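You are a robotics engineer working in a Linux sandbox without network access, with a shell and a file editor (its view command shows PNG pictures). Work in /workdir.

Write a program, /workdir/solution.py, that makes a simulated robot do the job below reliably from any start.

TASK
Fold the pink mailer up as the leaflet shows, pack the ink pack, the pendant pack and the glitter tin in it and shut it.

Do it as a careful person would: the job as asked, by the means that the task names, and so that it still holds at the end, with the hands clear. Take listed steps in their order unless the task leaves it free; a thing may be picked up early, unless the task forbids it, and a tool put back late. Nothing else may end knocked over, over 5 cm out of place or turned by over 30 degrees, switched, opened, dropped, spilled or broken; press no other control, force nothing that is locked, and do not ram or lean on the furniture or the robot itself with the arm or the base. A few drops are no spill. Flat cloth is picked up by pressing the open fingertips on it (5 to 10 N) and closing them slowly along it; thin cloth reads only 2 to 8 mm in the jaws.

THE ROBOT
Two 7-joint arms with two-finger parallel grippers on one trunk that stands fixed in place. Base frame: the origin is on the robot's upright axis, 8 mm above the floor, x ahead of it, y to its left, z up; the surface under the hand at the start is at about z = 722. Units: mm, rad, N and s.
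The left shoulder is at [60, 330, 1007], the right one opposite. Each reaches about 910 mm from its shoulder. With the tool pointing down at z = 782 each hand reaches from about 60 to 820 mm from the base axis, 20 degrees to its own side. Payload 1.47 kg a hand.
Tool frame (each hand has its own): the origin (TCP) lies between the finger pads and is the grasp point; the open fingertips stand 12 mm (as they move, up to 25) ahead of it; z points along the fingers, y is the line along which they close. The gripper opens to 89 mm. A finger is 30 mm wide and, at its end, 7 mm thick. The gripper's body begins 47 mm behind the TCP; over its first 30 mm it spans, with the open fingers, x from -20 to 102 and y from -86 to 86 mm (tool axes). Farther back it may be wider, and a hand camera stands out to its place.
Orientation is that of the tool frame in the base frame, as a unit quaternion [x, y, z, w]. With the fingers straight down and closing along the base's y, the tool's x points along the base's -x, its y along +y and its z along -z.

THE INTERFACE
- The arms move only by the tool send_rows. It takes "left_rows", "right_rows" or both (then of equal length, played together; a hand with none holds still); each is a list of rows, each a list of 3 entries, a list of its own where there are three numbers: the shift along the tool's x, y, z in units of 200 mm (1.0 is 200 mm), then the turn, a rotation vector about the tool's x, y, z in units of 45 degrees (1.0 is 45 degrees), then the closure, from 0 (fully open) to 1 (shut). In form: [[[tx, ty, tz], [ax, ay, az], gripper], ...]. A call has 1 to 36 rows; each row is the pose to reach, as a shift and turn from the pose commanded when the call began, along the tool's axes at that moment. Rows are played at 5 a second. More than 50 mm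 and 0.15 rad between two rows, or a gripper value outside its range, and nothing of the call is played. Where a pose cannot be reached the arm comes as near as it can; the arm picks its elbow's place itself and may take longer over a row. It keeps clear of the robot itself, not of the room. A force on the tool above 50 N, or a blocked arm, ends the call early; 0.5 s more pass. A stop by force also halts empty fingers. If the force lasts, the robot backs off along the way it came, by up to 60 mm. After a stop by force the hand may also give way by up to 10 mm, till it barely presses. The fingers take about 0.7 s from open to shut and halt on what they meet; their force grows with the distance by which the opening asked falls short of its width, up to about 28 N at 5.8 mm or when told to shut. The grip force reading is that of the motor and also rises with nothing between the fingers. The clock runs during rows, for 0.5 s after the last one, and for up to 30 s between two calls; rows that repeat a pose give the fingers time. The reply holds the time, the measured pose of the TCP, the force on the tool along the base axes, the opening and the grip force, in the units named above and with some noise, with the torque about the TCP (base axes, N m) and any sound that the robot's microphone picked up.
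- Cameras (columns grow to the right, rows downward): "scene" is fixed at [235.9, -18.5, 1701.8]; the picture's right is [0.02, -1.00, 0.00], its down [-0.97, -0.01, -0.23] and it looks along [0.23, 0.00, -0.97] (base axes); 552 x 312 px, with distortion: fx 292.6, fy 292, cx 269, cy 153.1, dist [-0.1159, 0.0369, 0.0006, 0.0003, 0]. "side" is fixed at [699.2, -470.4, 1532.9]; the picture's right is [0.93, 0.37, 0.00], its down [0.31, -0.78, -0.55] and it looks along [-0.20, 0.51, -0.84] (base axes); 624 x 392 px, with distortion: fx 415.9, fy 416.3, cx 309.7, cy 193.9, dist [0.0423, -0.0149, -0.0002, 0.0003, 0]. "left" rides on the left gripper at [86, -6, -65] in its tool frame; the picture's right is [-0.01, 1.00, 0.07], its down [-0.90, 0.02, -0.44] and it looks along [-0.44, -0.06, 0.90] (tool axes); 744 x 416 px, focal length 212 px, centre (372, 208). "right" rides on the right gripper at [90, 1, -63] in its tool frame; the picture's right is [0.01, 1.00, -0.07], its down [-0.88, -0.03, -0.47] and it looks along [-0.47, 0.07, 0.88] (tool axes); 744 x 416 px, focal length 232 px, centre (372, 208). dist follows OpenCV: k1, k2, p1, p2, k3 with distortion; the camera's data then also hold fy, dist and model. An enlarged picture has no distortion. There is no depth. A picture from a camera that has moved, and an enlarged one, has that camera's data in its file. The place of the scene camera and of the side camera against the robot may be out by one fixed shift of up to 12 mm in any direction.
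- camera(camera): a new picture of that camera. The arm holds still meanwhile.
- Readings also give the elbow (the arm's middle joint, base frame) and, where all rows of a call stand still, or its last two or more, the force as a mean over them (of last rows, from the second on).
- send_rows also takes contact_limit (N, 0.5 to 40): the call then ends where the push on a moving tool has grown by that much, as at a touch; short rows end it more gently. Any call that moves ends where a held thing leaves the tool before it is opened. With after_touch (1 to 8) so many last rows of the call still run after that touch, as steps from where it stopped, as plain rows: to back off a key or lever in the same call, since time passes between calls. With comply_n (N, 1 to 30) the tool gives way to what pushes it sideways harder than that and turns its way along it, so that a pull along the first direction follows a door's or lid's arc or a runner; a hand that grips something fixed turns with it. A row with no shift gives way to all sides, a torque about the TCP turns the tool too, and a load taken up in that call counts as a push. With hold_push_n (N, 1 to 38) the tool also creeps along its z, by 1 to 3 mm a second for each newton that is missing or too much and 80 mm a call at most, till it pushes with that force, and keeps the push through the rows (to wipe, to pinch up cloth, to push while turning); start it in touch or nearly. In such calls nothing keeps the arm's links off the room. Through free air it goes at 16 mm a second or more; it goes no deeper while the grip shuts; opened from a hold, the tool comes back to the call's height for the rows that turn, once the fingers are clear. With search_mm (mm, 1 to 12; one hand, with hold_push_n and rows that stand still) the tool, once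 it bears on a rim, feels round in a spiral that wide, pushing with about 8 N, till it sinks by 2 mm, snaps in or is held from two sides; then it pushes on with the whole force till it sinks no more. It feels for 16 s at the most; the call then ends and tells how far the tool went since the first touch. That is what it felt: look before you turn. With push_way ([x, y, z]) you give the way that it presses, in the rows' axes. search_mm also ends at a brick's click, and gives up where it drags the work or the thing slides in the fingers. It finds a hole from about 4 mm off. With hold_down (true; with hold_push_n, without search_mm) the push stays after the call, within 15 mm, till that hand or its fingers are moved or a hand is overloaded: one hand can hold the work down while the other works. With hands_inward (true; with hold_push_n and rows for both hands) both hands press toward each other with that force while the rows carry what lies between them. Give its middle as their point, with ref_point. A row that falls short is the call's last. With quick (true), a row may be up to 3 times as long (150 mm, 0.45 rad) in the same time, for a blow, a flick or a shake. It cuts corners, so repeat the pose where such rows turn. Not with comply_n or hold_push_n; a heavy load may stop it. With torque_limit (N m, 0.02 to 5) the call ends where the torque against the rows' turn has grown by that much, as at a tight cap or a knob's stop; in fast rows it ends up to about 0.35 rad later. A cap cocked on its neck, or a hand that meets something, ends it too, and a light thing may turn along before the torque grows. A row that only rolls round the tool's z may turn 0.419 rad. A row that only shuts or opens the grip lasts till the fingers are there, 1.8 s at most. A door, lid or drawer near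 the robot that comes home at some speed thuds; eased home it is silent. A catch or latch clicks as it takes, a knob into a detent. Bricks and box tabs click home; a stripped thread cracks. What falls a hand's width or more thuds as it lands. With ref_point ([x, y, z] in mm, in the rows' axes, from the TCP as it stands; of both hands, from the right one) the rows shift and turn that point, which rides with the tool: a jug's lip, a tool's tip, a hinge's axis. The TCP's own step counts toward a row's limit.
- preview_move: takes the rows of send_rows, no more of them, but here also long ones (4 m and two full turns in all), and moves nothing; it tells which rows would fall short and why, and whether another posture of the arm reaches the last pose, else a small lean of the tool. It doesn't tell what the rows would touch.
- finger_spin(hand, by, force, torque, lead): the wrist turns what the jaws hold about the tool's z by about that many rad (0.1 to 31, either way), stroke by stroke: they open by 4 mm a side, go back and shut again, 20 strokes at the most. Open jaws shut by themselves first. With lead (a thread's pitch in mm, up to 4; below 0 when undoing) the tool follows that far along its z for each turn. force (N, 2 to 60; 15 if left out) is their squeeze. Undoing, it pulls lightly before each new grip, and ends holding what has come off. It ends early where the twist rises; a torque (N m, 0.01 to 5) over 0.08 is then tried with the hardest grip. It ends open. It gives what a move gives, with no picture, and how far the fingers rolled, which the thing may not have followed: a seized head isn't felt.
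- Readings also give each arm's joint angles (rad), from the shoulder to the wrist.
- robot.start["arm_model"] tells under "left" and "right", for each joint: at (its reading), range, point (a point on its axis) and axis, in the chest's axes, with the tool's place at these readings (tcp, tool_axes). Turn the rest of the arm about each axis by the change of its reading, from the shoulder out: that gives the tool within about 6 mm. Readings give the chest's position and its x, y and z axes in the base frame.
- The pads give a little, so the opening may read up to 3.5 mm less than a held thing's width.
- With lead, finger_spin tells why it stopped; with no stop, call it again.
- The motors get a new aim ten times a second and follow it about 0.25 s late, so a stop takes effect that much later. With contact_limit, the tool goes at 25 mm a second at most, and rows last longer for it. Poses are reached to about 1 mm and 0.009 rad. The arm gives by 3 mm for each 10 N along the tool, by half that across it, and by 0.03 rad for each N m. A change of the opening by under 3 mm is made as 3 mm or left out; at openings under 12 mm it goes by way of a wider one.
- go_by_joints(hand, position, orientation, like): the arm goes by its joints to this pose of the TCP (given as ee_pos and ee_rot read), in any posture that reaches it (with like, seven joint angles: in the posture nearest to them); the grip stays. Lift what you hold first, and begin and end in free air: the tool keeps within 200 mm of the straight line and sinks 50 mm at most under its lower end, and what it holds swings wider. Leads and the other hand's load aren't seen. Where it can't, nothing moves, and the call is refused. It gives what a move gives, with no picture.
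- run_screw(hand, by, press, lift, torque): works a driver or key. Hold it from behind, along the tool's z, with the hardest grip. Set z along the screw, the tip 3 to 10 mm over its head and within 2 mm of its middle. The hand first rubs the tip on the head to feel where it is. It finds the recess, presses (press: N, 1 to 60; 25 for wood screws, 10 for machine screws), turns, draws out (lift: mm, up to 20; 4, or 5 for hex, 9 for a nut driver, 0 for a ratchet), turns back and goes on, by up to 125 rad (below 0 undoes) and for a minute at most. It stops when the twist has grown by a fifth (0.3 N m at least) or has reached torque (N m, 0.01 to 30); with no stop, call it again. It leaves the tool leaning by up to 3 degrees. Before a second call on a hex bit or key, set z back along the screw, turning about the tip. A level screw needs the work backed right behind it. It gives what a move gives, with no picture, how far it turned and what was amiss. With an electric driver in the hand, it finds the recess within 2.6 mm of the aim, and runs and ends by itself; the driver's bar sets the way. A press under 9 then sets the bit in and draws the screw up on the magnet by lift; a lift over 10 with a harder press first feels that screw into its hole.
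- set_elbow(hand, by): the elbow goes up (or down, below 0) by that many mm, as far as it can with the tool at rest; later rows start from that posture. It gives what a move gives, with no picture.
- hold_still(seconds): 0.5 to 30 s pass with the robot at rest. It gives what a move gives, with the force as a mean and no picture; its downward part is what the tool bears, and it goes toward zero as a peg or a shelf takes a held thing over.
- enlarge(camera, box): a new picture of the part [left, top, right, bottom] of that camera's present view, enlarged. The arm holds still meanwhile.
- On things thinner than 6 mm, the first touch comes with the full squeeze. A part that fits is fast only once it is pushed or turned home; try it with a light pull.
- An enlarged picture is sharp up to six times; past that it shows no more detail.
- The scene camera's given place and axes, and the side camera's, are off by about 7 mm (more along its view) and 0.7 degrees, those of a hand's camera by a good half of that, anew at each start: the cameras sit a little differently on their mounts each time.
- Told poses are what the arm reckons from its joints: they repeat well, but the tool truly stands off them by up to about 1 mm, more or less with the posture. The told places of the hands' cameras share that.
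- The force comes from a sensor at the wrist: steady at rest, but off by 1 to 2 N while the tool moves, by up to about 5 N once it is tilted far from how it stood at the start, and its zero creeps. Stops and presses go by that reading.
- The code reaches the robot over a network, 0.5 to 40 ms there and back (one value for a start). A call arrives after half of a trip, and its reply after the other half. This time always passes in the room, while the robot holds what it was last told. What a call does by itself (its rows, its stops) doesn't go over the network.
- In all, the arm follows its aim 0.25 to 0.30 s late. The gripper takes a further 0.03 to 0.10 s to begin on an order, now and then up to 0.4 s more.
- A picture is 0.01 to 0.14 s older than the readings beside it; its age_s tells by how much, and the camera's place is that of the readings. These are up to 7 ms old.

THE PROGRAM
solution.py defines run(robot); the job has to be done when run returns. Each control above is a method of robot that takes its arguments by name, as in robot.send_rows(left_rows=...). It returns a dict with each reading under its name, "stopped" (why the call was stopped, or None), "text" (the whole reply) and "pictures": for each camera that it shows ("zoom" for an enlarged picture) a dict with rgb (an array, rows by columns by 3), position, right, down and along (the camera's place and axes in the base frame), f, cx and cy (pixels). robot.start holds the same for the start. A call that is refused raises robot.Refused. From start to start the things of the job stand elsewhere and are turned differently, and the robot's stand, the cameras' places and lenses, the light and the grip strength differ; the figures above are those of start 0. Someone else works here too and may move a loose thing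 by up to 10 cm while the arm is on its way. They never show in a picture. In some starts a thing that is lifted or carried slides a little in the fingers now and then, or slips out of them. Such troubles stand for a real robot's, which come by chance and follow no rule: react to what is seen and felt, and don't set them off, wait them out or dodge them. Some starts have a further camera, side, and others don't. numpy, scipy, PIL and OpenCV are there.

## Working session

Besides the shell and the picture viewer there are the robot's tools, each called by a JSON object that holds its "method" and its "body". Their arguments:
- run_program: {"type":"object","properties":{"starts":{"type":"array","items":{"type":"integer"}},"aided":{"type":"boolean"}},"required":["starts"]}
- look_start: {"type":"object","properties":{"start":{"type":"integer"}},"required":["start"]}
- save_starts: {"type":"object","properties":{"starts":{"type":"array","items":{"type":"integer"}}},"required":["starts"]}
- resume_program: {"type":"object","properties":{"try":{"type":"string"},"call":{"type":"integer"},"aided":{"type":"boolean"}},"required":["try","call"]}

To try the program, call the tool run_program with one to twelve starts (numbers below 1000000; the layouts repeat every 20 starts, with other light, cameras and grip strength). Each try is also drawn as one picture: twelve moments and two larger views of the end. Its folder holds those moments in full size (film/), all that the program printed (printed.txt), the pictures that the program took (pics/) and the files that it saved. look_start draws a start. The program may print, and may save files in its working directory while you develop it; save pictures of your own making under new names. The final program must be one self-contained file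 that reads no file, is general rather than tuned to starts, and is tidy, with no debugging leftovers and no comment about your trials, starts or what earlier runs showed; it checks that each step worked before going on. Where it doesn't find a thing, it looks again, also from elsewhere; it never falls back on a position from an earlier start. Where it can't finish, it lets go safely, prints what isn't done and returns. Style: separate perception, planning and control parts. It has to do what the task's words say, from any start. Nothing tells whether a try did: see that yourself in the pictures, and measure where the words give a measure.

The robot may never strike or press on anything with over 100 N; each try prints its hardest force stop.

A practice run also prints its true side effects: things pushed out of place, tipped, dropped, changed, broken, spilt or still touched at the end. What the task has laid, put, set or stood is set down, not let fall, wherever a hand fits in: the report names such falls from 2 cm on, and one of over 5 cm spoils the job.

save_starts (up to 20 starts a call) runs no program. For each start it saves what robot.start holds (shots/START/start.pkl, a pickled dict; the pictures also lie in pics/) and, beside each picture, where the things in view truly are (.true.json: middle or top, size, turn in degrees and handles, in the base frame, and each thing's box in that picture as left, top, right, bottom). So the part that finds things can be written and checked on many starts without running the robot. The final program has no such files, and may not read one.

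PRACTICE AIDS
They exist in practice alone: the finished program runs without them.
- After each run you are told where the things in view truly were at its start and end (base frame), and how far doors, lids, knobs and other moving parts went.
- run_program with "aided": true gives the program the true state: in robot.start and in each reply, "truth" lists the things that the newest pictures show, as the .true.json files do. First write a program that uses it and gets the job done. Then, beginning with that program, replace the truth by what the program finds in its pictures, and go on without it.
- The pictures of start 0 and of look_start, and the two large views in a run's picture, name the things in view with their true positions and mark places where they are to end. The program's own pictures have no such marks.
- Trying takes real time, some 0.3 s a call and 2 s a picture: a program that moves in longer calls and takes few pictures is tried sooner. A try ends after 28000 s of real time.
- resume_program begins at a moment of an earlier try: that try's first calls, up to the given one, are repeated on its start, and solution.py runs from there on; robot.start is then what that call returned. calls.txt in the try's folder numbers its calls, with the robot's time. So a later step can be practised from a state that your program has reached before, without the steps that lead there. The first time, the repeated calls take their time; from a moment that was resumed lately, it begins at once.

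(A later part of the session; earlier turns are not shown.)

```bash
cd /workdir; cat src/50_job.py
```

```text
# ======================================================================== the job

class Job:
    """The leaflet's steps. The lid points to the first hand's side, the front edge to the second's."""

    def __init__(self, robot):
        self.robot, self.rig = robot, Rig(robot)
        self.cameras = {name: Camera(name) for name in ("scene",) + HANDS}
        self.first, self.second = self.rig.hands.values()
        self.locked = set()      # the creases that can't move any more

    def stages(self):
        return [("finding the blank", self.survey),
                ("raising the front wall", self.raise_front_wall),
                ("creasing the back wall", self.crease_back_wall),
                ("raising the back wall", self.raise_back_wall),
                ("folding the ears in", self.fold_ears),
                ("raising the side walls", self.raise_side_walls),
                ("locking the first side wall", self.lock_first_side),
                ("locking the second side wall", self.lock_second_side),
                ("packing the things", self.pack_things),
                ("bending the flap and the wings", self.bend_lid_flaps),
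                ("shutting the lid", self.shut_lid)]

    # -------------------------------------------------------------------- looking

    @property
    def mailer(self):
        return self.rig.frame

    def view(self, name, points=None):
        """A new picture; with points, of the part that shows them."""
        whole = self.robot.start["pictures"][name]
        size = vec(*np.shape(whole["rgb"])[1::-1])
        box = [0, 0, *size]
        if points is not None:
            pixels = View(self.cameras[name], whole).project(points)[0]
            box = [*(pixels.min(0) - 12).clip(0, size - 40), *(pixels.max(0) + 12).clip(40, size)]
        picture = self.robot.enlarge(camera=name, box=[int(edge) for edge in box])["pictures"]["zoom"]
        return View(self.cameras[name], picture, self.rig.bodies())

    def views(self, expected=None):
        outlines = self.mailer.outlines() + self.mailer.bent(expected or {}).outlines()
        return [self.view("scene", np.vstack(outlines))] + [self.view(name) for name in HANDS]

    def look(self, expected=None):
        """Finds the mailer anew; tells how its creases stand."""
        expected = expected or {}
        views = self.views(expected)
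        found = track(views, self.mailer, expected, self.locked)
        if confidence(views, found) < 0.5:
            views.append(self.view("scene"))
            rough = sweep_for_mailer(views[-1], self.mailer.bent(expected), 130, self.mailer.yaw + steps(-36, 36, 3))[1]
            again = track(views, Mailer(rough.origin, rough.yaw, self.mailer.bends), expected, self.locked)
            found = max(found, again, key=lambda mailer: confidence(views, mailer))
            if confidence(views, found) < 0.25:
                raise Trouble("the cameras don't show the mailer as it should stand")
        self.rig.frame = found
        return found.bends

    def insist(self, action, failure, tries=3):
        """Repeats an action till it tells that it worked."""
        if not any(action() for _ in range(tries)):
            raise Trouble(failure)

    def both(self, *poses):
        self.rig.move({self.first: poses, self.second: poses}, step=45, swing=8.5)

    def slide_mailer(self, hand, grip, forward, twist=0):
        self.rig.frame = Mailer(self.mailer.world(forward * U), self.mailer.yaw + twist, self.mailer.bends)
        hand.go(grip, step=6, swing=2)

    # -------------------------------------------------------------------- 1: the flat blank

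    def survey(self):
        views = [self.view(name) for name in self.cameras]
        below_hands = (self.first.aim.tip + self.second.aim.tip) / 2 - W * 270
        score, self.rig.frame = sweep_for_mailer(views[0], Mailer(below_hands, 0), 300, steps(-60, 60, 3))
        if score < 0.1:
            raise Trouble("the scene camera doesn't show the blank")
        self.both(*(moved(pose, w=50) for pose in rolling(-120, 0)))
        views += [self.view(name) for name in HANDS]
        self.both(resting())
        views += [self.view(name) for name in self.cameras] + [self.view("scene", np.vstack(self.mailer.outlines()))]
        self.rig.frame = sweep_for_mailer(views[5], self.mailer, 130, self.mailer.yaw + steps(-30, 30, 2))[1]
        learn_colours(views[3:6], self.mailer)
        self.rig.frame = calibrate(views, self.mailer, 30)
        if self.mailer.local(np.zeros(3))[1] < 0:
            self.first, self.second = self.second, self.first
        probe, holder = standing(15, 20, lean(90)), self.first
        self.rig.move({holder.other: rolling(0, -180), holder: [moved(probe, w=w) for w in (150, 80, 25)]}, 45, 8.5)
        if not holder.touch(moved(probe, w=-20), 4):
            raise Trouble("the table is not where the cameras show it")
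        height = holder.reached.tip[2] - CARD
        self.rig.frame = calibrate(views, Mailer(self.mailer.origin + W * height, self.mailer.yaw), 0.05)
        holder.rise(40)

    # -------------------------------------------------------------------- 2: front and back walls

    def pin(self, hand, pose, force, brace=0):
        """Holds the card down, and again if it has been moved meanwhile."""
        def attempt():
            hand.pin(pose, force, brace)
            self.look()
            if np.linalg.norm(hand.reached.tip - pose.tip) < 12:
                return True
            hand.rise(90)
            return False
        self.insist(attempt, "the card could not be held down")

    def raise_front_wall(self):
        hand, helper = self.second, self.first
        self.pin(helper, standing(15, 20, lean(90, 22), OPEN), 32, 4)
        hand.go(edge_pose(-1, -10, 50, 0, 0))
        self.look()
        self.insist(lambda: self.lift_front_edge(hand), "the front edge could not be lifted", 5)
        hand.go(moved(hand.pose, v=70, w=50), *rolling(-180, 0), swing=8.5)
        helper.rise(30)
        helper.go(moved(helper.pose, w=60), resting(0))
        hand, helper = helper, hand
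        self.pin(helper, standing(35, 68, lean(90, 25)), 32, 4)
        self.insist(lambda: self.push_front_wall(hand), "the front wall does not stay up")
        hand.go(moved(hand.pose, u=-5, v=15, w=50), at(-50, 170, 140, lean(0, 10, 5)))
        helper.rise(100)
        self.both(resting())

    def lift_front_edge(self, hand):
        start = edge_pose(-1, -4, -2.5, -2, 4)
        hand.go(moved(start, w=28), moved(start, w=6))
        hand.go(start, step=2)
        pose = start
        while -hand.force[0] < 7 + 0.5 * max(0, hand.force[2]) and pose.tip[0] < start.tip[0] + 18:
            pose = moved(pose, u=1.5, w=-0.5 * (hand.force[2] < 5))
            hand.go(pose, step=1)
        edge = hand.reached.tip[0] - start.tip[0] - 4
        drag, slip, rise = edge_lift(edge, pose.tip[0] - hand.reached.tip[0])
        hand.go(*drag, *slip, step=2, swing=1.8)
        hand.go(*rise, step=5)
        hand.go(*(moved(pose, u=-3) for pose in rise[::-2]), edge_pose(1, -8, 8, 0, 0), edge_pose(1, -12, 50, 0, 0))
        return self.look({"front": 21})["front"] > 14

    def push_front_wall(self, hand):
        path = [front_wall_push(angle) for angle in steps(max(14, self.mailer.bends["front"] - 8), 148, 8)]
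        hand.go(moved(path[0], u=-18, w=70), moved(path[0], u=-18, w=20), moved(path[0], u=-16), moved(path[0], u=-16))
        hand.go(*path, step=9)
        hand.go(*(front_wall_push(angle) for angle in steps(140, 50, 15)))
        return self.look({"front": 80, "left front ear": -9, "right front ear": -9})["front"] > 62

    def grip_front_wall(self, hand):
        def attempt():
            above, low = around_front_wall(self.mailer.bends["front"])
            hand.go(above, low)
            hand.go(moved(FRONT_GRIP, u=-1.5, gap=18), *[FRONT_GRIP] * 3, moved(FRONT_GRIP, w=-2))
            self.look({"front": 90})
            if 1.5 < hand.reached.gap < 6 and np.linalg.norm(hand.reached.tip - FRONT_GRIP.tip) < 12:
                return True
            self.leave_front_wall(hand)
            return False
        self.insist(attempt, "the front wall could not be gripped")

    def leave_front_wall(self, hand, rests_at=71):
        hand.go(*[moved(hand.pose, u=-2, gap=44)] * 2)
        hand.go(*around_front_wall(rests_at)[::-1])
        self.look({"front": rests_at})

    def crease_back_wall(self):
        hand, helper = self.second, self.first

        def attempt():
            self.pin(helper, standing(108, 60, lean(90, 20, -12)), 28)
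            self.grip_front_wall(hand)
            hand.go(*(floor_swing(angle) for angle in [*steps(5, 82, 5), *steps(75, 40, 7)]))
            helper.rise(30)
            helper.go(at(120, 90, 100, helper.pose.axes), at(120, 250, 170, helper.pose.axes), resting())
            hand.go(*(floor_swing(angle) for angle in steps(35, 0, 5)))
            return self.look({"back": 27})["back"] > 12
        self.insist(attempt, "the back wall does not take a crease", 1)
        self.slide_mailer(hand, FRONT_GRIP, np.clip(WORKING_DISTANCE - self.mailer.origin[0], -70, 0))
        self.leave_front_wall(hand)

    def raise_back_wall(self):
        hand, helper = self.first, self.second
        hold = standing(0, 215, lean(90, 25), OPEN)
        helper.go(at(-60, 100, 125, hold.axes), moved(hold, w=115))
        self.pin(helper, hold, 20)

        def attempt():
            slope = self.mailer.bends["back"] + 0.65 * self.mailer.bends["lid"]
            path = [lid_sweep(angle) for angle in steps(slope, 161, 4)]
            hand.go(moved(path[0], u=30, v=60, back=90), moved(path[0], u=20, back=60), moved(path[0], u=18))
            hand.go(*path, step=16)
            hand.go(*(lid_sweep(angle) for angle in steps(150, 56, 7)))
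            hand.go(moved(hand.pose, v=70, back=60), resting())
            return self.look({"back": 67, "lid": 0})["back"] > 58
        self.insist(attempt, "the back wall does not stay up")
        helper.rise(115)

    # -------------------------------------------------------------------- 3: ears

    def fold_ears(self):
        for hand in (self.first, self.second):
            self.grip_front_wall(hand.other)
            self.insist(lambda: self.fold_back_ear(hand), "a back ear does not stay in")
            self.insist(lambda: self.fold_front_ear(hand), "a front ear does not stay in")
            if hand is self.first:
                self.leave_front_wall(self.second)
                self.second.go(at(0, 220, 130, lean(90, 25)))

    def fold_back_ear(self, hand):
        ear = f"{hand.name} back ear"
        path = [back_ear_sweep(angle, self.mailer.bends["back"]) for angle in steps(0, 172, 10)]
        if self.mailer.bends[ear] < 45:
            hand.go(at(125, 240, 130, lean(70, 25), 0), at(125, 200, 80, path[0].axes), at(125, 152, 28, path[0].axes), *path[:4], step=25)
        else:
            hand.go(moved(path[4], back=90))
        hand.go(*path[4:], *path[-2:6:-1], step=14)
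        hand.go(moved(hand.pose, back=30), at(0, 190, 120, lean(70, 18)))
        return self.look({ear: 86})[ear] > 76

    def fold_front_ear(self, hand):
        ear = f"{hand.name} front ear"
        path = [front_ear_sweep(angle) for angle in steps(self.mailer.bends[ear] - 22, 172, 10)]
        hand.go(moved(path[0], v=10, w=68), path[0])
        hand.go(*path, *(front_ear_sweep(angle) for angle in steps(160, 85, 15)), step=14)
        hand.go(moved(hand.pose, v=20, w=80), at(-10, 190, 140, lean(70, 18)))
        return self.look({ear: 87})[ear] > 76

    # -------------------------------------------------------------------- 4: outer side walls

    def raise_side_walls(self):
        self.crease_side(self.second)
        self.second.go(at(-60, 170, 140, lean(90, 20)))
        self.leave_front_wall(self.first)
        self.first.go(resting())
        self.grip_front_wall(self.second)
        self.crease_side(self.first)

    def crease_side(self, hand):
        helper, wall = hand.other, f"{hand.name} outer"

        def attempt():
            grip, under = moved(FRONT_GRIP, w=-2), side_raise(12)
            hand.go(at(15, 295, 90, lean(0, 20, -20), 0))
            helper.go(tilted(grip), step=5, swing=1.5)
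            hand.go(moved(under, v=35), under)
            helper.go(grip, step=5, swing=1.5)
            hand.go(*(side_raise(angle) for angle in steps(15, 95, 4)))
            hand.go(*(side_raise(angle) for angle in steps(88, 28, 10)), moved(side_raise(28), v=30, w=15),
                    resting(0))
            return self.look({wall: 41})[wall] > 25
        self.insist(attempt, "a side wall does not take a crease")

    # -------------------------------------------------------------------- 5: inner side walls

    def lock_first_side(self):
        hand, helper = self.first, self.second
        self.leave_front_wall(helper)
        helper.go(on_ears(112, OPEN, -10), on_ears(84, OPEN))
        helper.go(*(on_ears(*pair) for pair in ((75, OPEN), (71, 87), (68, 80), (65, 73), (63, 66), (62, 66))), step=1.5)
        helper.press(12)
        self.look({"front": 90, "back": 90})
        self.start_roll(hand)
        helper.go(on_ears(66, 66, -2), step=2)
        self.finish_roll(hand)
        self.grip_side_wall(hand)
        helper.rise(30)
        helper.go(moved(helper.pose, u=-30, w=30, gap=20), at(-30, 220, 150, lean(45, 15, 10)), resting(0, 0))

    def lock_second_side(self):
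        self.look({"front": 88, "back": 88})
        self.start_roll(self.second)
        self.finish_roll(self.second)
        self.both(*[moved(SIDE_HOLD, gap=35)] * 2)
        self.both(OVER_SIDE, resting(0))
        bends = self.look({f"{name} outer": 88 for name in HANDS})
        if min(bends[f"{name} outer"] for name in HANDS) < 82:
            raise Trouble("a side wall does not stay locked")
        self.locked = set(PANELS) - {"floor", *carried_by("lid")}
        self.rig.frame = self.mailer.bent(dict.fromkeys(self.locked, 89.5))

    def start_roll(self, hand):
        first = max(12, self.mailer.bends[f"{hand.name} outer"] - 12)
        hand.go(at(15, 275, 110, lean(0, 20, -20), 0), moved(side_raise(first), v=20, w=10), side_raise(first))
        hand.go(*(side_raise(angle) for angle in steps(first, 90, 7)))
        hand.go(*(side_roll(angle) for angle in steps(10, 60, 5)), step=4, swing=2)

    def finish_roll(self, hand):
        hand.go(*(side_roll(angle) for angle in steps(70, 175, 5)), step=4, swing=2)
        self.rig.clicks = 0
        for _ in range(3):
            self.insist(lambda: self.pinch_side_wall(hand), "an inner wall's tabs do not reach their slots", 6)
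            hand.go(*[moved(side_pinch(SIDE_WALL, 13), w=0.5)] * 2)
            hand.go(moved(SIDE_GRIP, gap=13), step=4)
            hand.go(*[moved(SIDE_GRIP, gap=10)] * 3)
            hand.touch(moved(SIDE_GRIP, w=-21, gap=10), 28)      # the palm presses the wall home
            hand.go(moved(SIDE_GRIP, w=-6, gap=10), *[moved(SIDE_GRIP, gap=35)] * 2)
            if self.rig.clicks >= 2:
                break
        self.rig.frame = self.mailer.bent({f"{hand.name} {name}": 90 for name in ("outer", "ledge", "inner")})
        self.look()

    @staticmethod
    def pinch_side_wall(hand):
        hand.go(*(side_pinch(width, 0) for width in (20, 13, 11, 11)))
        if hand.reached.gap < 11:
            return True
        hand.go(*(side_pinch(width, width) for width in (30, 36, 36)))
        return False

    @staticmethod
    def grip_side_wall(hand):
        hand.go(moved(SIDE_HOLD, gap=35), moved(SIDE_HOLD, gap=15), SIDE_HOLD, SIDE_HOLD)
        if not 6 < hand.reached.gap < 13:
            raise Trouble("the side wall could not be gripped")

    # -------------------------------------------------------------------- packing

    def pack_things(self):
        for thing in THINGS:
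            is_in = False
            for attempt in range(8):
                table, sightings = self.find_things(thing)
                seen = sightings.pop(thing, None)
                if self.mailer.contains(seen.foot) if seen else is_in:
                    break
                if not seen or attempt == 7:
                    raise Trouble(f"the {thing.name} could not be " + ("packed" if seen else "found"))
                is_in = self.pack(thing, seen, sightings, table)

    def find_things(self, wanted):
        """Looks from one place after another till the wanted thing shows; gives a view of the table and all sightings."""
        views = []
        for hand in self.rig.hands.values():
            hand.unwind()
        for lookout in LOOKOUTS:
            self.both(lookout)
            if not views:
                self.look()
            views.append(self.view("scene", self.mailer.world(raised(rectangle(-150, 560, -480, 450), 0))))
            views += [self.view(name) for name in HANDS]
            sightings = {thing: spot_thing(views, thing, self.mailer.world((120, 0, 0)), 450, 3) for thing in THINGS}
            if sightings[wanted].score >= SURE:
                break
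        if lookout is not LOOKOUTS[0]:
            self.both(*LOOKOUTS[1::-1])
        return views[0], {thing: seen for thing, seen in sightings.items() if seen.score >= SURE}

    def pack(self, thing, seen, others, table):
        hand = self.rig.hands["left" if self.mailer.local(seen.foot)[1] > 0 else "right"]
        neighbours = [(hand.locate(other)[0], np.hypot(kind.length, kind.width) / 2) for kind, other in others.items()]
        roll, forward = choose_grasp(thing, *hand.locate(seen), hand.shoulder, BLANK.bent(self.mailer.bends), neighbours,
                                     lambda points: table.clutter(self.mailer.world(points @ hand.mirror)))
        is_in = (self.pick_up(hand, thing, seen, roll, forward) and self.bring_alongside(hand, thing, forward)
                 and self.set_in(hand, thing))
        hand.go(moved(hand.pose, w=120 - hand.pose.tip[2]), resting(0, OPEN))
        return is_in

    def pick_up(self, hand, thing, seen, roll, forward):
        place = hand.locate(seen)[0]
        turning = turning_place(place[0])
        hand.go(*(holding(*turning, 120, angle, OPEN) for angle in steps(0, roll, 60)),
                over_thing(thing, place, 55, roll, forward))
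        for height in (22, 0):
            before, seen = seen, spot_thing([self.view(hand.name)], thing, seen.foot, 60, 1)
            if seen.score < SURE or np.linalg.norm(seen.foot - before.foot) > 8 + height:
                break
            place, yaw = hand.locate(seen)
            roll += wrap(yaw - roll, thing.period) * (thing.period > 45)
            if hand.touch(over_thing(thing, place, height, roll, forward, thing.width + 24), 5):
                break
        else:
            hand.go(*(moved(hand.pose, gap=gap) for gap in (thing.width + 8, *[thing.width - 12] * 3)))
        hand.go(holding(*hand.pose.tip[:2], 28, roll, forward=forward), step=15)
        hand.go(*(holding(*turning, 28, angle, forward=forward) for angle in steps(roll, 0, 60)))
        return hand.is_holding

    def bring_alongside(self, hand, thing, forward):
        """Carries the thing to the mailer's side; sets it down if it doesn't lie right in the jaws for packing."""
        hand.go(holding(20, LANE, 28, forward=forward), holding(-20, 215, 28, forward=forward))
        if forward == CARRY_LEAN:
            self.look()
            foot = hand.to_base(at(BERTHS[thing.name].overhang - 20, 215, 28, hand.pose.axes)).tip
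            seen = spot_thing([self.view(hand.name)], thing, foot, 40, 1)
            if np.linalg.norm(seen.foot - foot) < 12 and abs(hand.reached.gap - thing.width) < 8:
                return True
        hand.set_down()
        hand.go(moved(hand.pose, w=40))
        return False

    @staticmethod
    def set_in(hand, thing):
        berth = BERTHS[thing.name]
        v = berth.side * SIDE[hand.name] * (BERTH_V - thing.width / 2)
        hand.go(holding(-26, 200, 40), holding(-26, 175, 86), holding(-26, v, 86),
                holding(berth.u, v, 60), holding(berth.u, v, 32))
        is_held = hand.is_holding
        if is_held:
            hand.set_down()
            if berth.pushed_back:
                hand.go(on_floor(-50, v, None), *[on_floor(-50, v, 24)] * 3, on_floor(-10, v, 24), step=6)
            hand.go(holding(berth.u, v, 6), holding(berth.u, v, 28), step=15)
        hand.go(holding(-26, v, 40), holding(-28, v, 100))
        return is_held

    # -------------------------------------------------------------------- 6: tuck flap and wings

    def bend_lid_flaps(self):
        hand, helper = self.second, self.first
        self.look()
        helper.go(OVER_SIDE)
        self.grip_side_wall(helper)
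        self.slide_mailer(helper, SIDE_HOLD, 30, -np.clip(self.mailer.yaw, -24, 24))      # makes room for both arms
        self.insist(lambda: self.bend_flap(hand), "the tuck flap does not take a crease")
        self.insist(lambda: self.sweep_wing(hand), "a wing does not take a crease")
        self.insist(lambda: self.square_wing(hand), "a wing does not stay square")
        helper.go(*[moved(SIDE_HOLD, gap=35)] * 2)
        helper.go(OVER_SIDE, at(-20, 210, 150, lean(45, 30, 10)))
        self.grip_front_wall(hand)
        self.insist(lambda: self.sweep_wing(helper), "a wing does not take a crease")

    def bend_flap(self, hand):
        hand.go(at(0, 220, 200, lean(45, 30, 10)), moved(flap_fork(0, 36), back=110))
        bends = self.look()
        first, lid = bends["flap"], 180 - bends["back"] - bends["lid"]
        hand.go(moved(flap_fork(first, 36, lid), back=70), flap_fork(first, 36, lid))
        hand.go(*(flap_fork(angle, 6.2, lid) for angle in [first, first, *steps(first, 132, 5)]))
        hand.go(*(flap_fork(angle, 6.2, lid) for angle in steps(125, 65, 10)), *[flap_fork(65, 36, lid)] * 2)
        hand.go(moved(flap_fork(65, 36, lid), back=130), at(40, 230, 190, lean(90, 55)))
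        return self.look({"flap": 67})["flap"] > 50

    def sweep_wing(self, hand):
        wing = f"{hand.name} wing"
        path = [wing_sweep(angle) for angle in steps(-20, 120, 10)]
        hand.go(moved(path[0], v=75, w=25), path[0])
        hand.go(*path, step=9)
        hand.go(at(35, 160, 140, path[-1].axes), at(35, 200, 170, path[-1].axes))
        return self.look({wing: 56})[wing] > 35

    def square_wing(self, hand):
        wing = f"{hand.name} wing"
        self.pinch_wing(hand, 65, 70)
        self.robot.hold_still(seconds=4)
        hand.go(wing_pinch(68, 45, along=70), step=6)
        hand.go(wing_pinch(165, 55, along=70), at(-40, 190, 150, lean(90, 20)))
        return self.look({wing: 95})[wing] > 74

    @staticmethod
    def pinch_wing(hand, v, along):
        hand.go(*(wing_pinch(depth, 48, along=along) for depth in (175, 160)))
        hand.go(wing_pinch(80, 48, along=along), wing_pinch(v, 45, along=along), step=12)
        hand.go(wing_pinch(v, 25, along=along), *[wing_pinch(v, 12, along=along)] * 2, step=4)

    # -------------------------------------------------------------------- 7: the lid

    def shut_lid(self):
        hand, carrier = self.second, self.first

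        def carried(slope):
            return wing_pinch(73, 12, slope)

        self.pinch_wing(carrier, 73, 86)
        self.rig.frame = self.mailer.bent({f"{carrier.name} wing": 172})
        self.leave_front_wall(hand, 89)
        hand.go(at(-60, 200, 240, lean(90, 15), OPEN))
        carrier.go(*(carried(slope) for slope in steps(90, 40, 5)), step=9)
        self.look({"lid": 50})
        start = flap_tuck(40, 50, OPEN)
        hand.go(moved(start, w=50), start)
        hand.go(*(flap_tuck(40, bend, ramp(bend, (67, OPEN), (113, 76))) for bend in steps(60, 113, 10)), step=4)
        slopes = steps(38, 21, 2)
        self.rig.move({hand: [flap_tuck(slope, 113, 76) for slope in slopes], carrier: [carried(slope) for slope in slopes]})
        carrier.go(*[wing_pinch(73, 16, 21)] * 3)
        carrier.go(wing_pinch(150, 16, 21, 110), step=10)
        hand.go(lid_press(20, 62, 84), lid_press(10, 68, OPEN), lid_press(3, 72, OPEN), step=3)
        hand.touch(moved(lid_press(0, 72, OPEN), w=-8), 15)
        hand.rise(70)
        self.both(resting())
        self.rig.frame = self.mailer.bent({"flap": 89, f"{carrier.name} wing": 100})
        if self.look({"lid": 91})["lid"] < 85:
            raise Trouble("the lid does not stay shut")


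def run(robot):
    job = Job(robot)
    stages = job.stages()
    for index, (name, stage) in enumerate(stages):
        try:
            stage()
        except (Trouble, robot.Refused) as trouble:
            for hand in job.rig.hands.values():
                with suppress(Trouble, robot.Refused):
                    hand.withdraw()
            print(f"Stopped while {name}: {trouble}.")
            print("Not done:", ", ".join(name for name, _ in stages[index:]))
            return
    print("The mailer is folded, packed and shut.")
```

```bash
cd /workdir; cat dev/hooks.py dev/build.py dev/items.py dev/lg.py dev/ed.py; python3 dev/items.py 043
```

```text
# ---- dev hooks
import pickle, base64, traceback, time, inspect
LOG=open('log.txt','w'); QLOG=open('q.txt','w')
def log(*a): print(*a,file=LOG,flush=True)
f1=lambda v: ','.join('%.1f'%a for a in v)
f0=lambda v: ','.join('%.0f'%a for a in v)
TRUE={'front wall':'front','back wall':'back','lid':'lid','tuck flap':'flap'}
for _h in HANDS: TRUE|={f'{_h} {a}':f'{_h} {b}' for a,b in(('front ear',)*2,('back ear',)*2,('outer wall','outer'),('wall top','ledge'),('inner wall','inner'),('lid wing','wing'))}
SH={v:''.join(w[0] for w in k.split()).upper() for k,v in TRUE.items()}
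class Spy:
    def __init__(s,robot,n=0,start=None):
        s.r,s.n,s.T,s.Refused,s.D=robot,n,{},robot.Refused,[]; s.start=dict(robot.start); s.P=[]
        if start: s.start['pictures']={c:dict(p,rgb=np.zeros(p['rgb'],np.uint8)) for c,p in start.items()}
    def __getattr__(s,name):
        def call(**k):
            s.n+=1; r=getattr(s.r,name)(**k)
            if 'left_joint angles' in r: print(s.n,where(),*r['left_joint angles'],*r['right_joint angles'],file=QLOG,flush=True)
            if name=='send_rows': s.last=r
            for t in r.get('truth') or []: s.T[t['name'].replace('pink mailer ','')]=t
            return r
        return call
def where():
    return next((f.function for f in inspect.stack(0)[2:] if hasattr(Job,f.function) and f.function not in('both','look','insist')),'')
def _play(self,hands,rows,options,es,_f=Rig.play):
    try: return _f(self,hands,rows,options,es)
    finally:
        r=self.robot.last; extra=[l for l in r['text'].split('\n') if not l.startswith(('time_s','left_','right_','chest','stopped in','left joints allow','right joints allow'))]
        st=r['stopped'] or ''; st='TOUCH' if 'as much as was asked' in st else st.replace('the held thing left the tool; the commanded pose is now the measured one','LEFT')[:120]
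        for h,p in zip(hands,rows[-1]):
            e=h.reached.tip-h.to_own(p).tip
            log(f"  #{self.robot.n} {where()} {h.name[0]}",f0(h.reached.tip),*(['e',f1(e)] if abs(e).max()>1.5 else []),'F',f0(h.force),*(['gap',h.reading('finger_gap')] if .5<h.reading('finger_gap')<88 else []),*(['q7=%.0f'%np.degrees(h.reading('joint angles')[6]),'el',f0(h.reading('elbow'))] if abs(h.reading('joint angles')[6])>2.85 else []),*(['oF',f0(h.other.force)] if abs(h.other.force).max()>3 else []),st,' '.join(extra)[:200])
Rig.play=_play
def _view(self,name,points=None,_f=Job.view):
    v=_f(self,name,points); v.n=self.robot.n; return v
Job.view=_view
def report(job,tag):
    T=job.robot.T; m=job.mailer; out=[]
    if 'pink mailer' in T:
        t=T['pink mailer']; out=['err',f1(-m.local(vec(*t['centre']))[:2]),'%.1f'%wrap(m.yaw-t['yaw']-90,180)]
    tr={TRUE[k]:t.get('now') for k,t in T.items() if k in TRUE}
    log(f'#{job.robot.n} LOOK {tag}',f0(m.origin),'%.1f'%m.yaw,*out,*[f"{SH[k]}={b:.0f}"+(f"/{tr[k]:.0f}" if tr.get(k) is not None else '') for k,b in m.bends.items() if k in SH and (k in job.exp or k=='back' and 30<b<85 or abs(b-(b if tr.get(k) is None else tr[k]))>(15 if 'ear' in k or 'ledge' in k else 5.5))])
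def slim(v): return dict(cam=v.camera.name,n=v.n,parts=v.robot_parts,pic=dict(position=v.position,right=v.axes[:,0],down=v.axes[:,1],along=v.axes[:,2],f=v.f,cx=v.centre[0]+.5,cy=v.centre[1]+.5))
def _views(self,expected=None,_f=Job.views):
    self.vs=_f(self,expected); return self.vs
Job.views=_views
mstate=lambda m:(m.origin,m.yaw,dict(m.bends))
def _look(self,expected=None,*a,_f=Job.look,**k):
    self.robot.T.clear(); before=mstate(self.mailer); self.exp=expected or {}
    try: return _f(self,expected,*a,**k)
    finally:
        report(self,where()+' c%.2f'%confidence(self.vs,self.mailer))
        self.robot.D.append(dict(n=self.robot.n,where=where(),before=before,expected=self.exp,after=mstate(self.mailer),views=[slim(v) for v in self.vs],truth=dict(self.robot.T)))
Job.look=_look
def _spot(views,thing,middle,reach,cell,_f=spot_thing):
    view=views[0]; s=_f(views,thing,middle,reach,cell); t=SPY[0].T.get(thing.name)
    SPY[0].P.append(dict(views=[slim(v) for v in views],thing=thing.name,middle=middle,reach=reach,cell=cell,truth=t))
    log(f'  SPOT {view.n} {view.camera.name}{len(views)} {thing.name} {s.score:.2f}',*(['err',f1((s.foot-t['centre'])[:2]),'%.0f'%wrap(s.yaw-t['yaw'],thing.period)] if t else [f0(s.foot)])); return s
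spot_thing=_spot; SPY=[]
def _stages(self,_f=Job.stages):
    def wrapped(i,name,fn):
        def go():
            log(f'== {i} {name} call {self.robot.n} t={self.rig.readings["time_s"]} first={self.first.name}')
            STATES[i]=dict(n=self.robot.n,m=mstate(self.mailer),first=self.first.name,cams={k:dict(vars(c)) for k,c in self.cameras.items()},aims={k:tuple(h.aim) for k,h in self.rig.hands.items()},
                readings={k:v for k,v in self.rig.readings.items() if k not in('pictures','truth','arm_model')},start={c:dict(p,rgb=p['rgb'].shape) for c,p in self.robot.start['pictures'].items()})
            if i>=LAST: raise SystemExit
            try: fn()
            except Exception: log(traceback.format_exc()[-600:]); raise
            if i==0: self.exp={}; report(self,'survey'); log('  ',self.robot.T.get('pink mailer',{}).get('foot_top_z'),*[f1(c.error) for c in self.cameras.values()])
        return name,go
    if RESUME:
        S=RESUME; self.rig.frame=Mailer(*S['m']); self.first=self.rig.hands[S['first']]; self.second=self.first.other
        for k,c in S['cams'].items(): vars(self.cameras[k]).update(c)
        for k,a in S['aims'].items(): self.rig.hands[k].aim=Pose(*a)
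    return [wrapped(i,*s) for i,s in enumerate(_f(self)) if i>=FIRST]
Job.stages=_stages
STATES={}
def run(robot,_f=run):
    global RESUME
    RESUME=RESUME and pickle.loads(base64.b64decode(RESUME))
    spy=Spy(robot,RESUME['n'],RESUME['start']) if RESUME else Spy(robot)
    SPY.append(spy)
    if RESUME: spy.start|=RESUME['readings']
    if RESUME: Rig.__init__=lambda self,robot,_f=Rig.__init__:(_f(self,robot),setattr(self,'readings',dict(robot.start)),robot.start.update({h+'_joint angles':[1,-.3,-.5,2.1,-.2,1.3,-2.6] for h in HANDS}))[0]
    try: _f(spy)
    except SystemExit: pass
    except Exception: log(traceback.format_exc()[-600:])
    pickle.dump(spy.P,open('spots.pkl','wb')); pickle.dump((STATES,spy.D),open('data.pkl','wb'))
"""build.py final | dev [last_stage] | resume RUN STAGE [last_stage]"""
import sys,glob,pickle,base64
src='\n\n'.join(open(f).read() for f in sorted(glob.glob('/workdir/src/*.py'))); a=sys.argv[1:]
if a[0]!='final':
    src+=open('/workdir/dev/hooks.py').read()
    if a[0]=='dev': src+=f"RESUME=None; FIRST=0; LAST={a[1] if len(a)>1 else 99}\n"
    else:
        S=pickle.load(open(f'/workdir/runs/{a[1]}/data.pkl','rb'))[0][int(a[2])]; print('call',S['n'])
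        src+=f"RESUME={base64.b64encode(pickle.dumps(S))!r}; FIRST={a[2]}; LAST={a[3] if len(a)>3 else 99}\n"
compile(src,'solution.py','exec'); open('/workdir/solution.py','w').write(src)
exec(open('/workdir/dev/lib.py').read())
a=sys.argv[1:]
for d in sorted(glob.glob(f'/workdir/runs/{a[0]}'+('' if '_' in a[0] else '_*'))):
    r=Run(d.split('/')[-1]); last={}; print(d[14:])
    for l in r.L:
        T=l['truth']; t=T.get('pink mailer')
        if not t: continue
        m=Mailer(t['centre'],t['yaw']+90)
        for th in THINGS:
            if th.name in T:
                c=vec(*T[th.name]['centre']); p=m.local(c); inside=abs(p[0])<70 and abs(p[1])<110; k=p if inside else c
                if th.name not in last or np.linalg.norm(k-last[th.name])>2: print(' ',l['n'],l['where'],th.name,p.round(1),round(wrap(T[th.name]['yaw']-m.yaw,th.period)),T[th.name].get('size') if th.name not in last else ''); last[th.name]=k
"""lg.py RUN[_startS] [from_stage [to_stage]] [-a]: looks and stops (or all lines)"""
import sys,glob
a=[x for x in sys.argv[1:] if x!='-a']; lo=int(a[1]) if len(a)>1 else 0; hi=int(a[2]) if len(a)>2 else 99
for d in sorted(glob.glob(f'/workdir/runs/{a[0]}'+('' if '_' in a[0] else '_*'))):
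    print('#####',d[14:]); st=0
    for l in open(d+'/log.txt'):
        l=l.rstrip()
        if l.startswith('=='): st=int(l.split()[1])
        if l.strip().startswith(('File','~','^','raise','Traceback','return')) or not l: continue
        if lo<=st<=hi and ('-a' in sys.argv or not l.startswith('  #') or any(k in l for k in('reach','heard')) or ('stopped' in l and 'LEFT' not in l)): print(l.strip()[:170])
class F:
    def __init__(s,n):
        import glob; s.p=glob.glob(f'/workdir/src/{n}*')[0] if n[0].isdigit() else '/workdir/'+n; s.s=open(s.p).read()
    def r(s,a,b,n=1):
        assert s.s.count(a)==n or (n==0 and a in s.s),(s.s.count(a),a); s.s=s.s.replace(a,b); open(s.p,'w').write(s.s); return s
    def d(s,name,new):
        """replace a def (function or method) by new text"""
        import ast
        n=[x for x in ast.walk(ast.parse(s.s)) if isinstance(x,(ast.FunctionDef,ast.ClassDef)) and x.name==name]; assert len(n)==1,(name,len(n))
        L=s.s.split('\n'); e=n[0].end_lineno
        if not new:
            while e<len(L) and not L[e].strip(): e+=1
        s.s='\n'.join(L[:n[0].lineno-1]+(new.strip('\n').split('\n') if new else [])+L[e:]); open(s.p,'w').write(s.s); return s
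043_start10
  21 pin ink pack [ 143.4 -318.8    7. ] -58 [78.0, 47.0, 17.0]
  21 pin pendant pack [137.7 212.6   7. ] 29 [54.0, 54.0, 17.0]
  21 pin glitter tin [211.1 223.7   7. ] -2 [46.0, 46.0, 17.0]
  139 fold_back_ear pendant pack [167.7 129.4   7. ] 30 
  249 bring_alongside ink pack [  -8.7 -215.5   34. ] 0 
  260 find_things ink pack [ -5.2 -35.1  10. ] 0 
  282 bring_alongside pendant pack [  6.3 214.1  34. ] -2 
  291 find_things pendant pack [  6.3 214.1   7. ] -2 
  306 bring_alongside pendant pack [ -7.3 215.6  32. ] 0 
  318 find_things pendant pack [29.2 33.2 10. ] 0 
  345 bring_alongside glitter tin [-19.4 215.2  35. ] -2 
  356 find_things glitter tin [-27.3  35.4  10. ] -1 
  431 shut_lid ink pack [ -6.4 -37.5  10. ] 0 
043_start2
  21 pin ink pack [ 138.4 -242.2    7. ] -86 [79.0, 47.0, 17.0]
  21 pin pendant pack [301.3 237.6   8. ] -32 [54.0, 54.0, 18.0]
  21 pin glitter tin [177.4 243.2   7. ] -2 [46.0, 46.0, 17.0]
  244 bring_alongside ink pack [  -7.2 -214.7   35. ] 0 
  255 find_things ink pack [ -4.4 -35.7  10. ] 0 
  282 bring_alongside pendant pack [ -6.7 216.4  35. ] -1 
  294 find_things pendant pack [30.3 33.6 11. ] 0 
  316 bring_alongside glitter tin [-17.8 215.8  36. ] 1 
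  327 find_things glitter tin [-25.9  35.4  10. ] 1 
  402 shut_lid pendant pack [29.6 36.  11. ] 0 
  402 shut_lid glitter tin [-27.5  37.   10. ] 2 
043_start4
  21 pin ink pack [ 332.2 -186.3    8. ] 30 [78.0, 47.0, 18.0]
  21 pin pendant pack [342.5 189.9   7. ] -2 [51.0, 51.0, 16.0]
  21 pin glitter tin [234.9 223.5   7. ] -1 [47.0, 47.0, 16.0]
  249 bring_alongside ink pack [  -7.3 -215.8   34. ] 0 
  260 find_things ink pack [ -2.4 -35.8  11. ] 0 
  287 bring_alongside pendant pack [ -4.7 214.9  35. ] 0 
  299 find_things pendant pack [30.2 33.1 10. ] 0 
  321 bring_alongside glitter tin [-16.7 214.   35. ] 4 
  332 find_things glitter tin [-25.   36.5  10. ] 4 
  394 shut_lid glitter tin [-26.9  35.6  10. ] 6 
  408 shut_lid pendant pack [28.5 35.2 10. ] 2 
  408 shut_lid glitter tin [-29.   37.2  10. ] 6 
043_start5
  21 pin ink pack [ 151.6 -260.4    7. ] -52 [80.0, 48.0, 18.0]
  21 pin pendant pack [222.6 309.9   7. ] 39 [54.0, 54.0, 17.0]
  21 pin glitter tin [ 95.4 266.7   7. ] 4 [47.0, 47.0, 16.0]
  242 bring_alongside ink pack [  -6.8 -216.9   35. ] 0 
  253 find_things ink pack [ -5.6 -36.9  10. ] 0 
  280 bring_alongside pendant pack [ -9.2 216.2  36. ] 0 
  292 find_things pendant pack [ 8. 36. 10.] 2 
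  314 bring_alongside glitter tin [-20. 215.  35.] 3 
  325 find_things glitter tin [-32.  37.  20.] 7 
  338 bend_flap glitter tin [-34.  37.  19.] 6 
  368 grip_front_wall pendant pack [ 9. 38. 10.] 1 
  400 shut_lid ink pack [ -6.7 -38.6  10. ] -1 
  400 shut_lid glitter tin [-35.4  38.6  19. ] 3 
043_start6
  21 pin ink pack [ 340. -244.    8.] -76 [79.0, 47.0, 18.0]
  21 pin pendant pack [159. 211.   8.] -5 [49.0, 49.0, 17.0]
  21 pin glitter tin [290. 206.   7.] 2 [49.0, 49.0, 16.0]
  250 bring_alongside ink pack [  -6.8 -214.9   36. ] 0 
  261 find_things ink pack [ -3.6 -34.9  11. ] 0 
  283 bring_alongside pendant pack [ -5.2 215.1  36. ] 0 
  295 find_things pendant pack [28.6 33.5 11. ] 0 
  322 bring_alongside glitter tin [-18.2 216.4  35. ] 1 
  333 find_things glitter tin [-26.4  35.5  10. ] 1 
  346 bend_flap pendant pack [26. 34. 10.] 2 
  346 bend_flap glitter tin [-30.  35.   9.] 3 
043_start7
  21 pin ink pack [ 245.  -223.6    7. ] -24 [80.0, 48.0, 18.0]
  21 pin pendant pack [165.4 221.9   7. ] 6 [48.0, 48.0, 17.0]
  21 pin glitter tin [272.7 271.7   7. ] -3 [48.0, 48.0, 17.0]
  250 bring_alongside ink pack [  -7.5 -214.4   33. ] 0 
  261 find_things ink pack [ -3.7 -36.2  10. ] 0 
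  283 bring_alongside pendant pack [ -9.5 215.8  34. ] 1 
  295 find_things pendant pack [28.8 34.  10. ] 0 
  322 bring_alongside glitter tin [-18.5 215.5  35. ] -5 
  333 find_things glitter tin [-27.2  34.1  10. ] -5 
  407 shut_lid ink pack [ -5.9 -36.7  10. ] 0 
  407 shut_lid glitter tin [-27.1  36.5  10. ] -5 
043_start8
  21 pin ink pack [ 157.6 -265.8    7. ] 25 [74.0, 45.0, 17.0]
  21 pin pendant pack [247.3 254.7   7. ] 36 [54.0, 54.0, 18.0]
  21 pin glitter tin [142.  220.8   6. ] -6 [49.0, 49.0, 16.0]
  254 bring_alongside ink pack [  -6.7 -215.5   35. ] 0 
  265 find_things ink pack [ -3.9 -35.3  10. ] 0 
  291 find_things pendant pack [253.7 181.1   7. ] 30 
  311 bring_alongside pendant pack [ -4.7 215.7  34. ] -1 
  323 find_things pendant pack [31.6 32.9 10. ] 1 
  345 bring_alongside glitter tin [-20.2 214.5  34. ] -5 
  356 find_things glitter tin [-26.1  33.9   9. ] -5 
  432 shut_lid pendant pack [30.2 35.  10. ] 0 
  432 shut_lid glitter tin [-27.8  36.    9. ] -6 
043_start9
  21 pin ink pack [ 127.1 -240.1    7. ] 52 [78.0, 47.0, 17.0]
  21 pin pendant pack [213.3 270.7   8. ] -30 [51.0, 51.0, 18.0]
  21 pin glitter tin [139.4 289.4   7. ] 7 [48.0, 48.0, 16.0]
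  251 bring_alongside ink pack [  -7.1 -215.1   36. ] 0 
  262 find_things ink pack [ -4.  -35.9  10. ] 0 
  289 bring_alongside pendant pack [ -7.1 216.1  36. ] 0 
  301 find_things pendant pack [29.5 34.4 11. ] 0 
  323 bring_alongside glitter tin [-20.3 216.3  35. ] -2 
  334 find_things glitter tin [-27.4  36.5  10. ] -2 
  410 shut_lid glitter tin [-30.7  37.   10. ] -1 
```

```bash
cd /workdir; python3 dev/lg.py 043_start5 8 8 -a | grep -E "set_in|LOOK|SPOT" | cut -c1-130; echo; python3 dev/lg.py 043_start4 8 8 -a | grep -E "set_in" | cut -c1-130; cat dev/lib.py | head -50
```

```text
#227 LOOK find_things c0.62 418,-71,734 1.5 err 0.9,-1.0 0.5
SPOT 228 scene3 ink pack 0.78 err 0.9,-0.8 -1
SPOT 228 scene3 pendant pack 0.04 err -2.1,0.2 -2
SPOT 228 scene3 glitter tin 0.96 err -0.1,-3.8 -3
SPOT 232 right1 ink pack 0.88 err -0.1,0.2 -1
SPOT 234 right1 ink pack 0.91 err -0.1,1.2 -1
#242 LOOK bring_alongside c0.61 418,-71,734 1.4 err 0.7,-0.9 0.4
SPOT 243 right1 ink pack 0.73 err 1.1,0.0 2
#244 set_in r -18,35,37 F 0,-0,-1 gap 46.8
#245 set_in r -18,35,9 e 0.3,0.2,6.7 F 1,-1,0 gap 46.8 TOUCH
#246 set_in r -18,35,9 F 1,-1,-0 gap 52.8
#247 set_in r -18,36,33 F 0,-1,-1 gap 52.8
#248 set_in r -29,36,105 F 1,-0,-0 gap 52.8
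#253 LOOK find_things c0.63 418,-71,734 1.5 err 1.2,-0.6 0.5
SPOT 254 scene3 ink pack 0.94 err 0.2,0.6 -1
SPOT 254 scene3 pendant pack 0.04 err -4.8,0.6 -2
SPOT 254 scene3 glitter tin 0.97 err 0.2,-3.4 -3
#260 LOOK find_things c0.65 418,-71,734 1.6 err 1.2,-0.7 0.6
SPOT 261 scene3 ink pack 0.94 err 0.2,0.7 -1
SPOT 261 scene3 pendant pack 0.04 err -4.8,0.7 -2
SPOT 261 scene3 glitter tin 0.96 err 0.2,-3.3 -3
SPOT 261 scene6 ink pack 0.94 err 0.2,0.7 -1
SPOT 261 scene6 pendant pack 0.71 err 4.2,-2.3 -2
SPOT 261 scene6 glitter tin 0.97 err 3.2,-3.3 -3
SPOT 270 left1 pendant pack 0.67 err 2.2,0.7 1
SPOT 272 left1 pendant pack 0.69 err 2.2,0.7 1
#280 LOOK bring_alongside c0.72 418,-71,734 1.7 err 1.2,-1.1 0.7
SPOT 281 left1 pendant pack 0.69 err 0.9,-3.4 2
#282 set_in l -17,33,39 F -1,-1,-1 gap 50.4
#283 set_in l -17,33,9 e 0.7,-0.2,7.3 F -0,-0,0 gap 50.4 TOUCH
#284 set_in l -18,33,10 F -0,-0,-0 gap 56.4
#285 set_in l -10,33,13 F -3,0,4 gap 23.5
#286 set_in l -18,34,33 F -0,-0,-0 gap 23.5
#287 set_in l -28,33,105 F -1,-0,-0 gap 23.5
#292 LOOK find_things c0.68 437,-68,734 0.3 err 1.2,-0.5 0.3
SPOT 293 scene3 ink pack 0.93 err 1.2,-11.0 0
SPOT 293 scene3 pendant pack 0.83 err -0.8,3.0 -2
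SPOT 293 scene3 glitter tin 0.96 err 1.2,-6.0 -3
#299 LOOK find_things c0.64 438,-68,734 0.1 err 1.6,-0.7 0.1
SPOT 300 scene3 ink pack 0.93 err 1.6,-11.4 0
SPOT 300 scene3 pendant pack 0.86 err -0.4,2.6 -2
SPOT 300 scene3 glitter tin 0.96 err 1.6,-3.4 -3
SPOT 304 left1 glitter tin 0.96 err 2.6,-1.4 -3
SPOT 306 left1 glitter tin 0.96 err 2.6,-1.4 -3
#314 LOOK bring_alongside c0.75 438,-68,734 0.1 err 1.8,-0.7 0.1
SPOT 315 left1 glitter tin 0.81 err 2.4,-0.7 -3
#316 set_in l -28,35,37 F -1,-0,-0 gap 47.3
#317 set_in l -28,34,27 e -0.2,-0.8,25.4 F -1,0,1 gap 47.3 TOUCH
#318 set_in l -28,35,27 F -0,-0,-0 gap 53.3
#319 set_in l -28,36,33 F -1,-0,-0 gap 53.3
#320 set_in l -28,35,106 F -0,-1,-0 gap 53.3
#325 LOOK find_things c0.66 438,-68,734 0.2 err 1.6,-0.9 0.2
SPOT 326 scene3 ink pack 0.93 err 1.6,0.4 0
SPOT 326 scene3 pendant pack 0.87 err 4.6,-4.6 -1
SPOT 326 scene3 glitter tin 0.51 err -2.4,-1.6 -7

#251 set_in r -18,36,37 F -1,0,-1 gap 45.6
#252 set_in r -18,35,9 e 0.2,-0.5,6.9 F -0,-0,0 gap 45.6 TOUCH
#253 set_in r -18,35,9 F -0,-0,0 gap 51.7
#254 set_in r -17,37,34 F -1,-1,0 gap 51.7
#255 set_in r -28,36,105 F -1,-0,-0 gap 51.7
#289 set_in l -18,33,38 F -0,0,-0 gap 50.0
#290 set_in l -18,33,9 e 0.2,0.2,7.2 F -0,0,0 gap 50.0 TOUCH
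#291 set_in l -18,33,9 F 0,0,-0 gap 56.1
#292 set_in l -10,34,10 F 0,-0,0 gap 23.9
#293 set_in l -19,33,33 F -0,0,-0 gap 23.9
#294 set_in l -29,33,105 F -0,0,-1 gap 23.9
#323 set_in l -28,35,37 F 0,-0,-0 gap 47.2
#324 set_in l -27,36,8 e 0.4,1.0,5.8 F -0,0,-0 gap 47.2 TOUCH
#325 set_in l -28,35,8 F -0,-0,-0 gap 53.5
#326 set_in l -28,36,34 F 0,-0,0 gap 53.5
#327 set_in l -29,36,106 F -0,-0,-0 gap 53.5
"""exec the src modules into this namespace + debugging helpers"""
import glob,pickle,json,time,sys
for _f in sorted(glob.glob('/workdir/src/*.py')): exec(compile(open(_f).read(),_f,'exec'))
np.set_printoptions(precision=2,suppress=True,linewidth=200)
def overlay(view,m,k=1.):
    im=cv2.resize(np.uint8(view.rgb[...,::-1]*np.where(view.robot[...,None],(1,.8,.6),1)),None,fx=k,fy=k,interpolation=cv2.INTER_CUBIC if k>1 else cv2.INTER_AREA)
    b=borders(view,m); ms=border_misses(view,b,3)
    for p,d in zip(b.pixel,ms):
        if not np.isnan(d): cv2.circle(im,tuple(np.int32(((p+.5)*k-.5)*16)),16,(0,255,0) if abs(d)<1.5 else (0,255,255) if np.isfinite(d) else (255,0,0),-1,cv2.LINE_AA,4)
    return im
def montage(ims,n,f='/workdir/v/b.png'):
    H=max(i.shape[0] for i in ims); Wd=max(i.shape[1] for i in ims)
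    ims=[np.pad(i,((0,H-i.shape[0]),(0,Wd-i.shape[1]),(0,0))) for i in ims]; ims+=[ims[0]*0]*(-len(ims)%n)
    cv2.imwrite(f,np.vstack([np.hstack(ims[i:i+n]) for i in range(0,len(ims),n)]))
def parts_of(r):
    out=[]
    for h in HANDS:
        R=Rotation.from_quat(r[h+'_ee_rot']).as_matrix(); t=vec(*r[h+'_ee_pos'])+R[:,2]*TIP
        out+=[block_points(b)@R.T+t for b in hand_blocks(min(89,max(0,r[h+'_finger_gap'])))]
    return out
def overlay(view,m,k=1.):
    im=cv2.resize(np.uint8(view.rgb[...,::-1]*np.where(np.isnan(view.clear),(1,.8,.6),1)),None,fx=k,fy=k,interpolation=cv2.INTER_CUBIC if k>1 else cv2.INTER_AREA)
    if m is None: return im
    b=borders(view,m); ms=border_misses(view,b,3)
    for p,d,s in zip(b.pixel,ms,b.scale):
        if not np.isnan(d): cv2.circle(im,tuple(np.int32(((p+.5)*k-.5)*16)),24,(0,255,0) if abs(d)<1.5*max(1,s) else (0,255,255) if np.isfinite(d) else (255,0,0),-1,cv2.LINE_AA,4)
    return im
class Run:
    def __init__(s,name):
        s.d=f'/workdir/runs/{name}/'; s.S,s.L=pickle.load(open(s.d+'data.pkl','rb'))
        ns=[int(l.split()[0]) for l in open(s.d+'calls.txt') if l.split()[-1]=='enlarge']
        fs=sorted(glob.glob(s.d+'pics/*_zoom.png'),key=lambda f:int(f.split('/')[-1].split('_')[0]))
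        s.f=dict(zip(ns[::-1],fs[::-1])); s.cams={}
        for k,c in s.S[max(s.S)]['cams'].items(): s.cams[k]=Camera(k); vars(s.cams[k]).update(c)
    def view(s,v): return View(s.cams[v['cam']],dict(v['pic'],rgb=cv2.imread(s.f[v['n']])[...,::-1]),v['parts'])
    def look(s,n):
        l=next(l for l in s.L if l['n']==n); return l,[s.view(v) for v in l['views']]
TRUE={'front wall':'front','back wall':'back','lid':'lid','tuck flap':'flap'}
for _h in HANDS: TRUE|={f'{_h} {a}':f'{_h} {b}' for a,b in(('front ear',)*2,('back ear',)*2,('outer wall','outer'),('wall top','ledge'),('inner wall','inner'),('lid wing','wing'))}
def tb(l): return {TRUE[k]:t['now'] for k,t in l['truth'].items() if k in TRUE and t.get('now') is not None}
def shot(i):
    st=pickle.load(open(f'/workdir/shots/{i}/start.pkl','rb')); vs=[]
    T={t['name']:t for g in glob.glob(f'/workdir/shots/{i}/pics/*.true.json') for t in json.load(open(g))['things']}
    for c in ('scene',)+HANDS:
        p=dict(st['pictures'][c])
        if p.get('dist') is not None:
            K=np.array([[p['f'],0,p['cx']-.5],[0,p['f'],p['cy']-.5],[0,0,1.]]); p['rgb']=cv2.undistort(np.uint8(p['rgb']),K,np.array(p['dist']))
        vs.append(View(Camera(c),p,parts_of(st)))
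    t=T['pink mailer']; return st,vs,T,Mailer((*t['centre'][:2],t['foot_top_z'][0]),t['yaw']+90)
```

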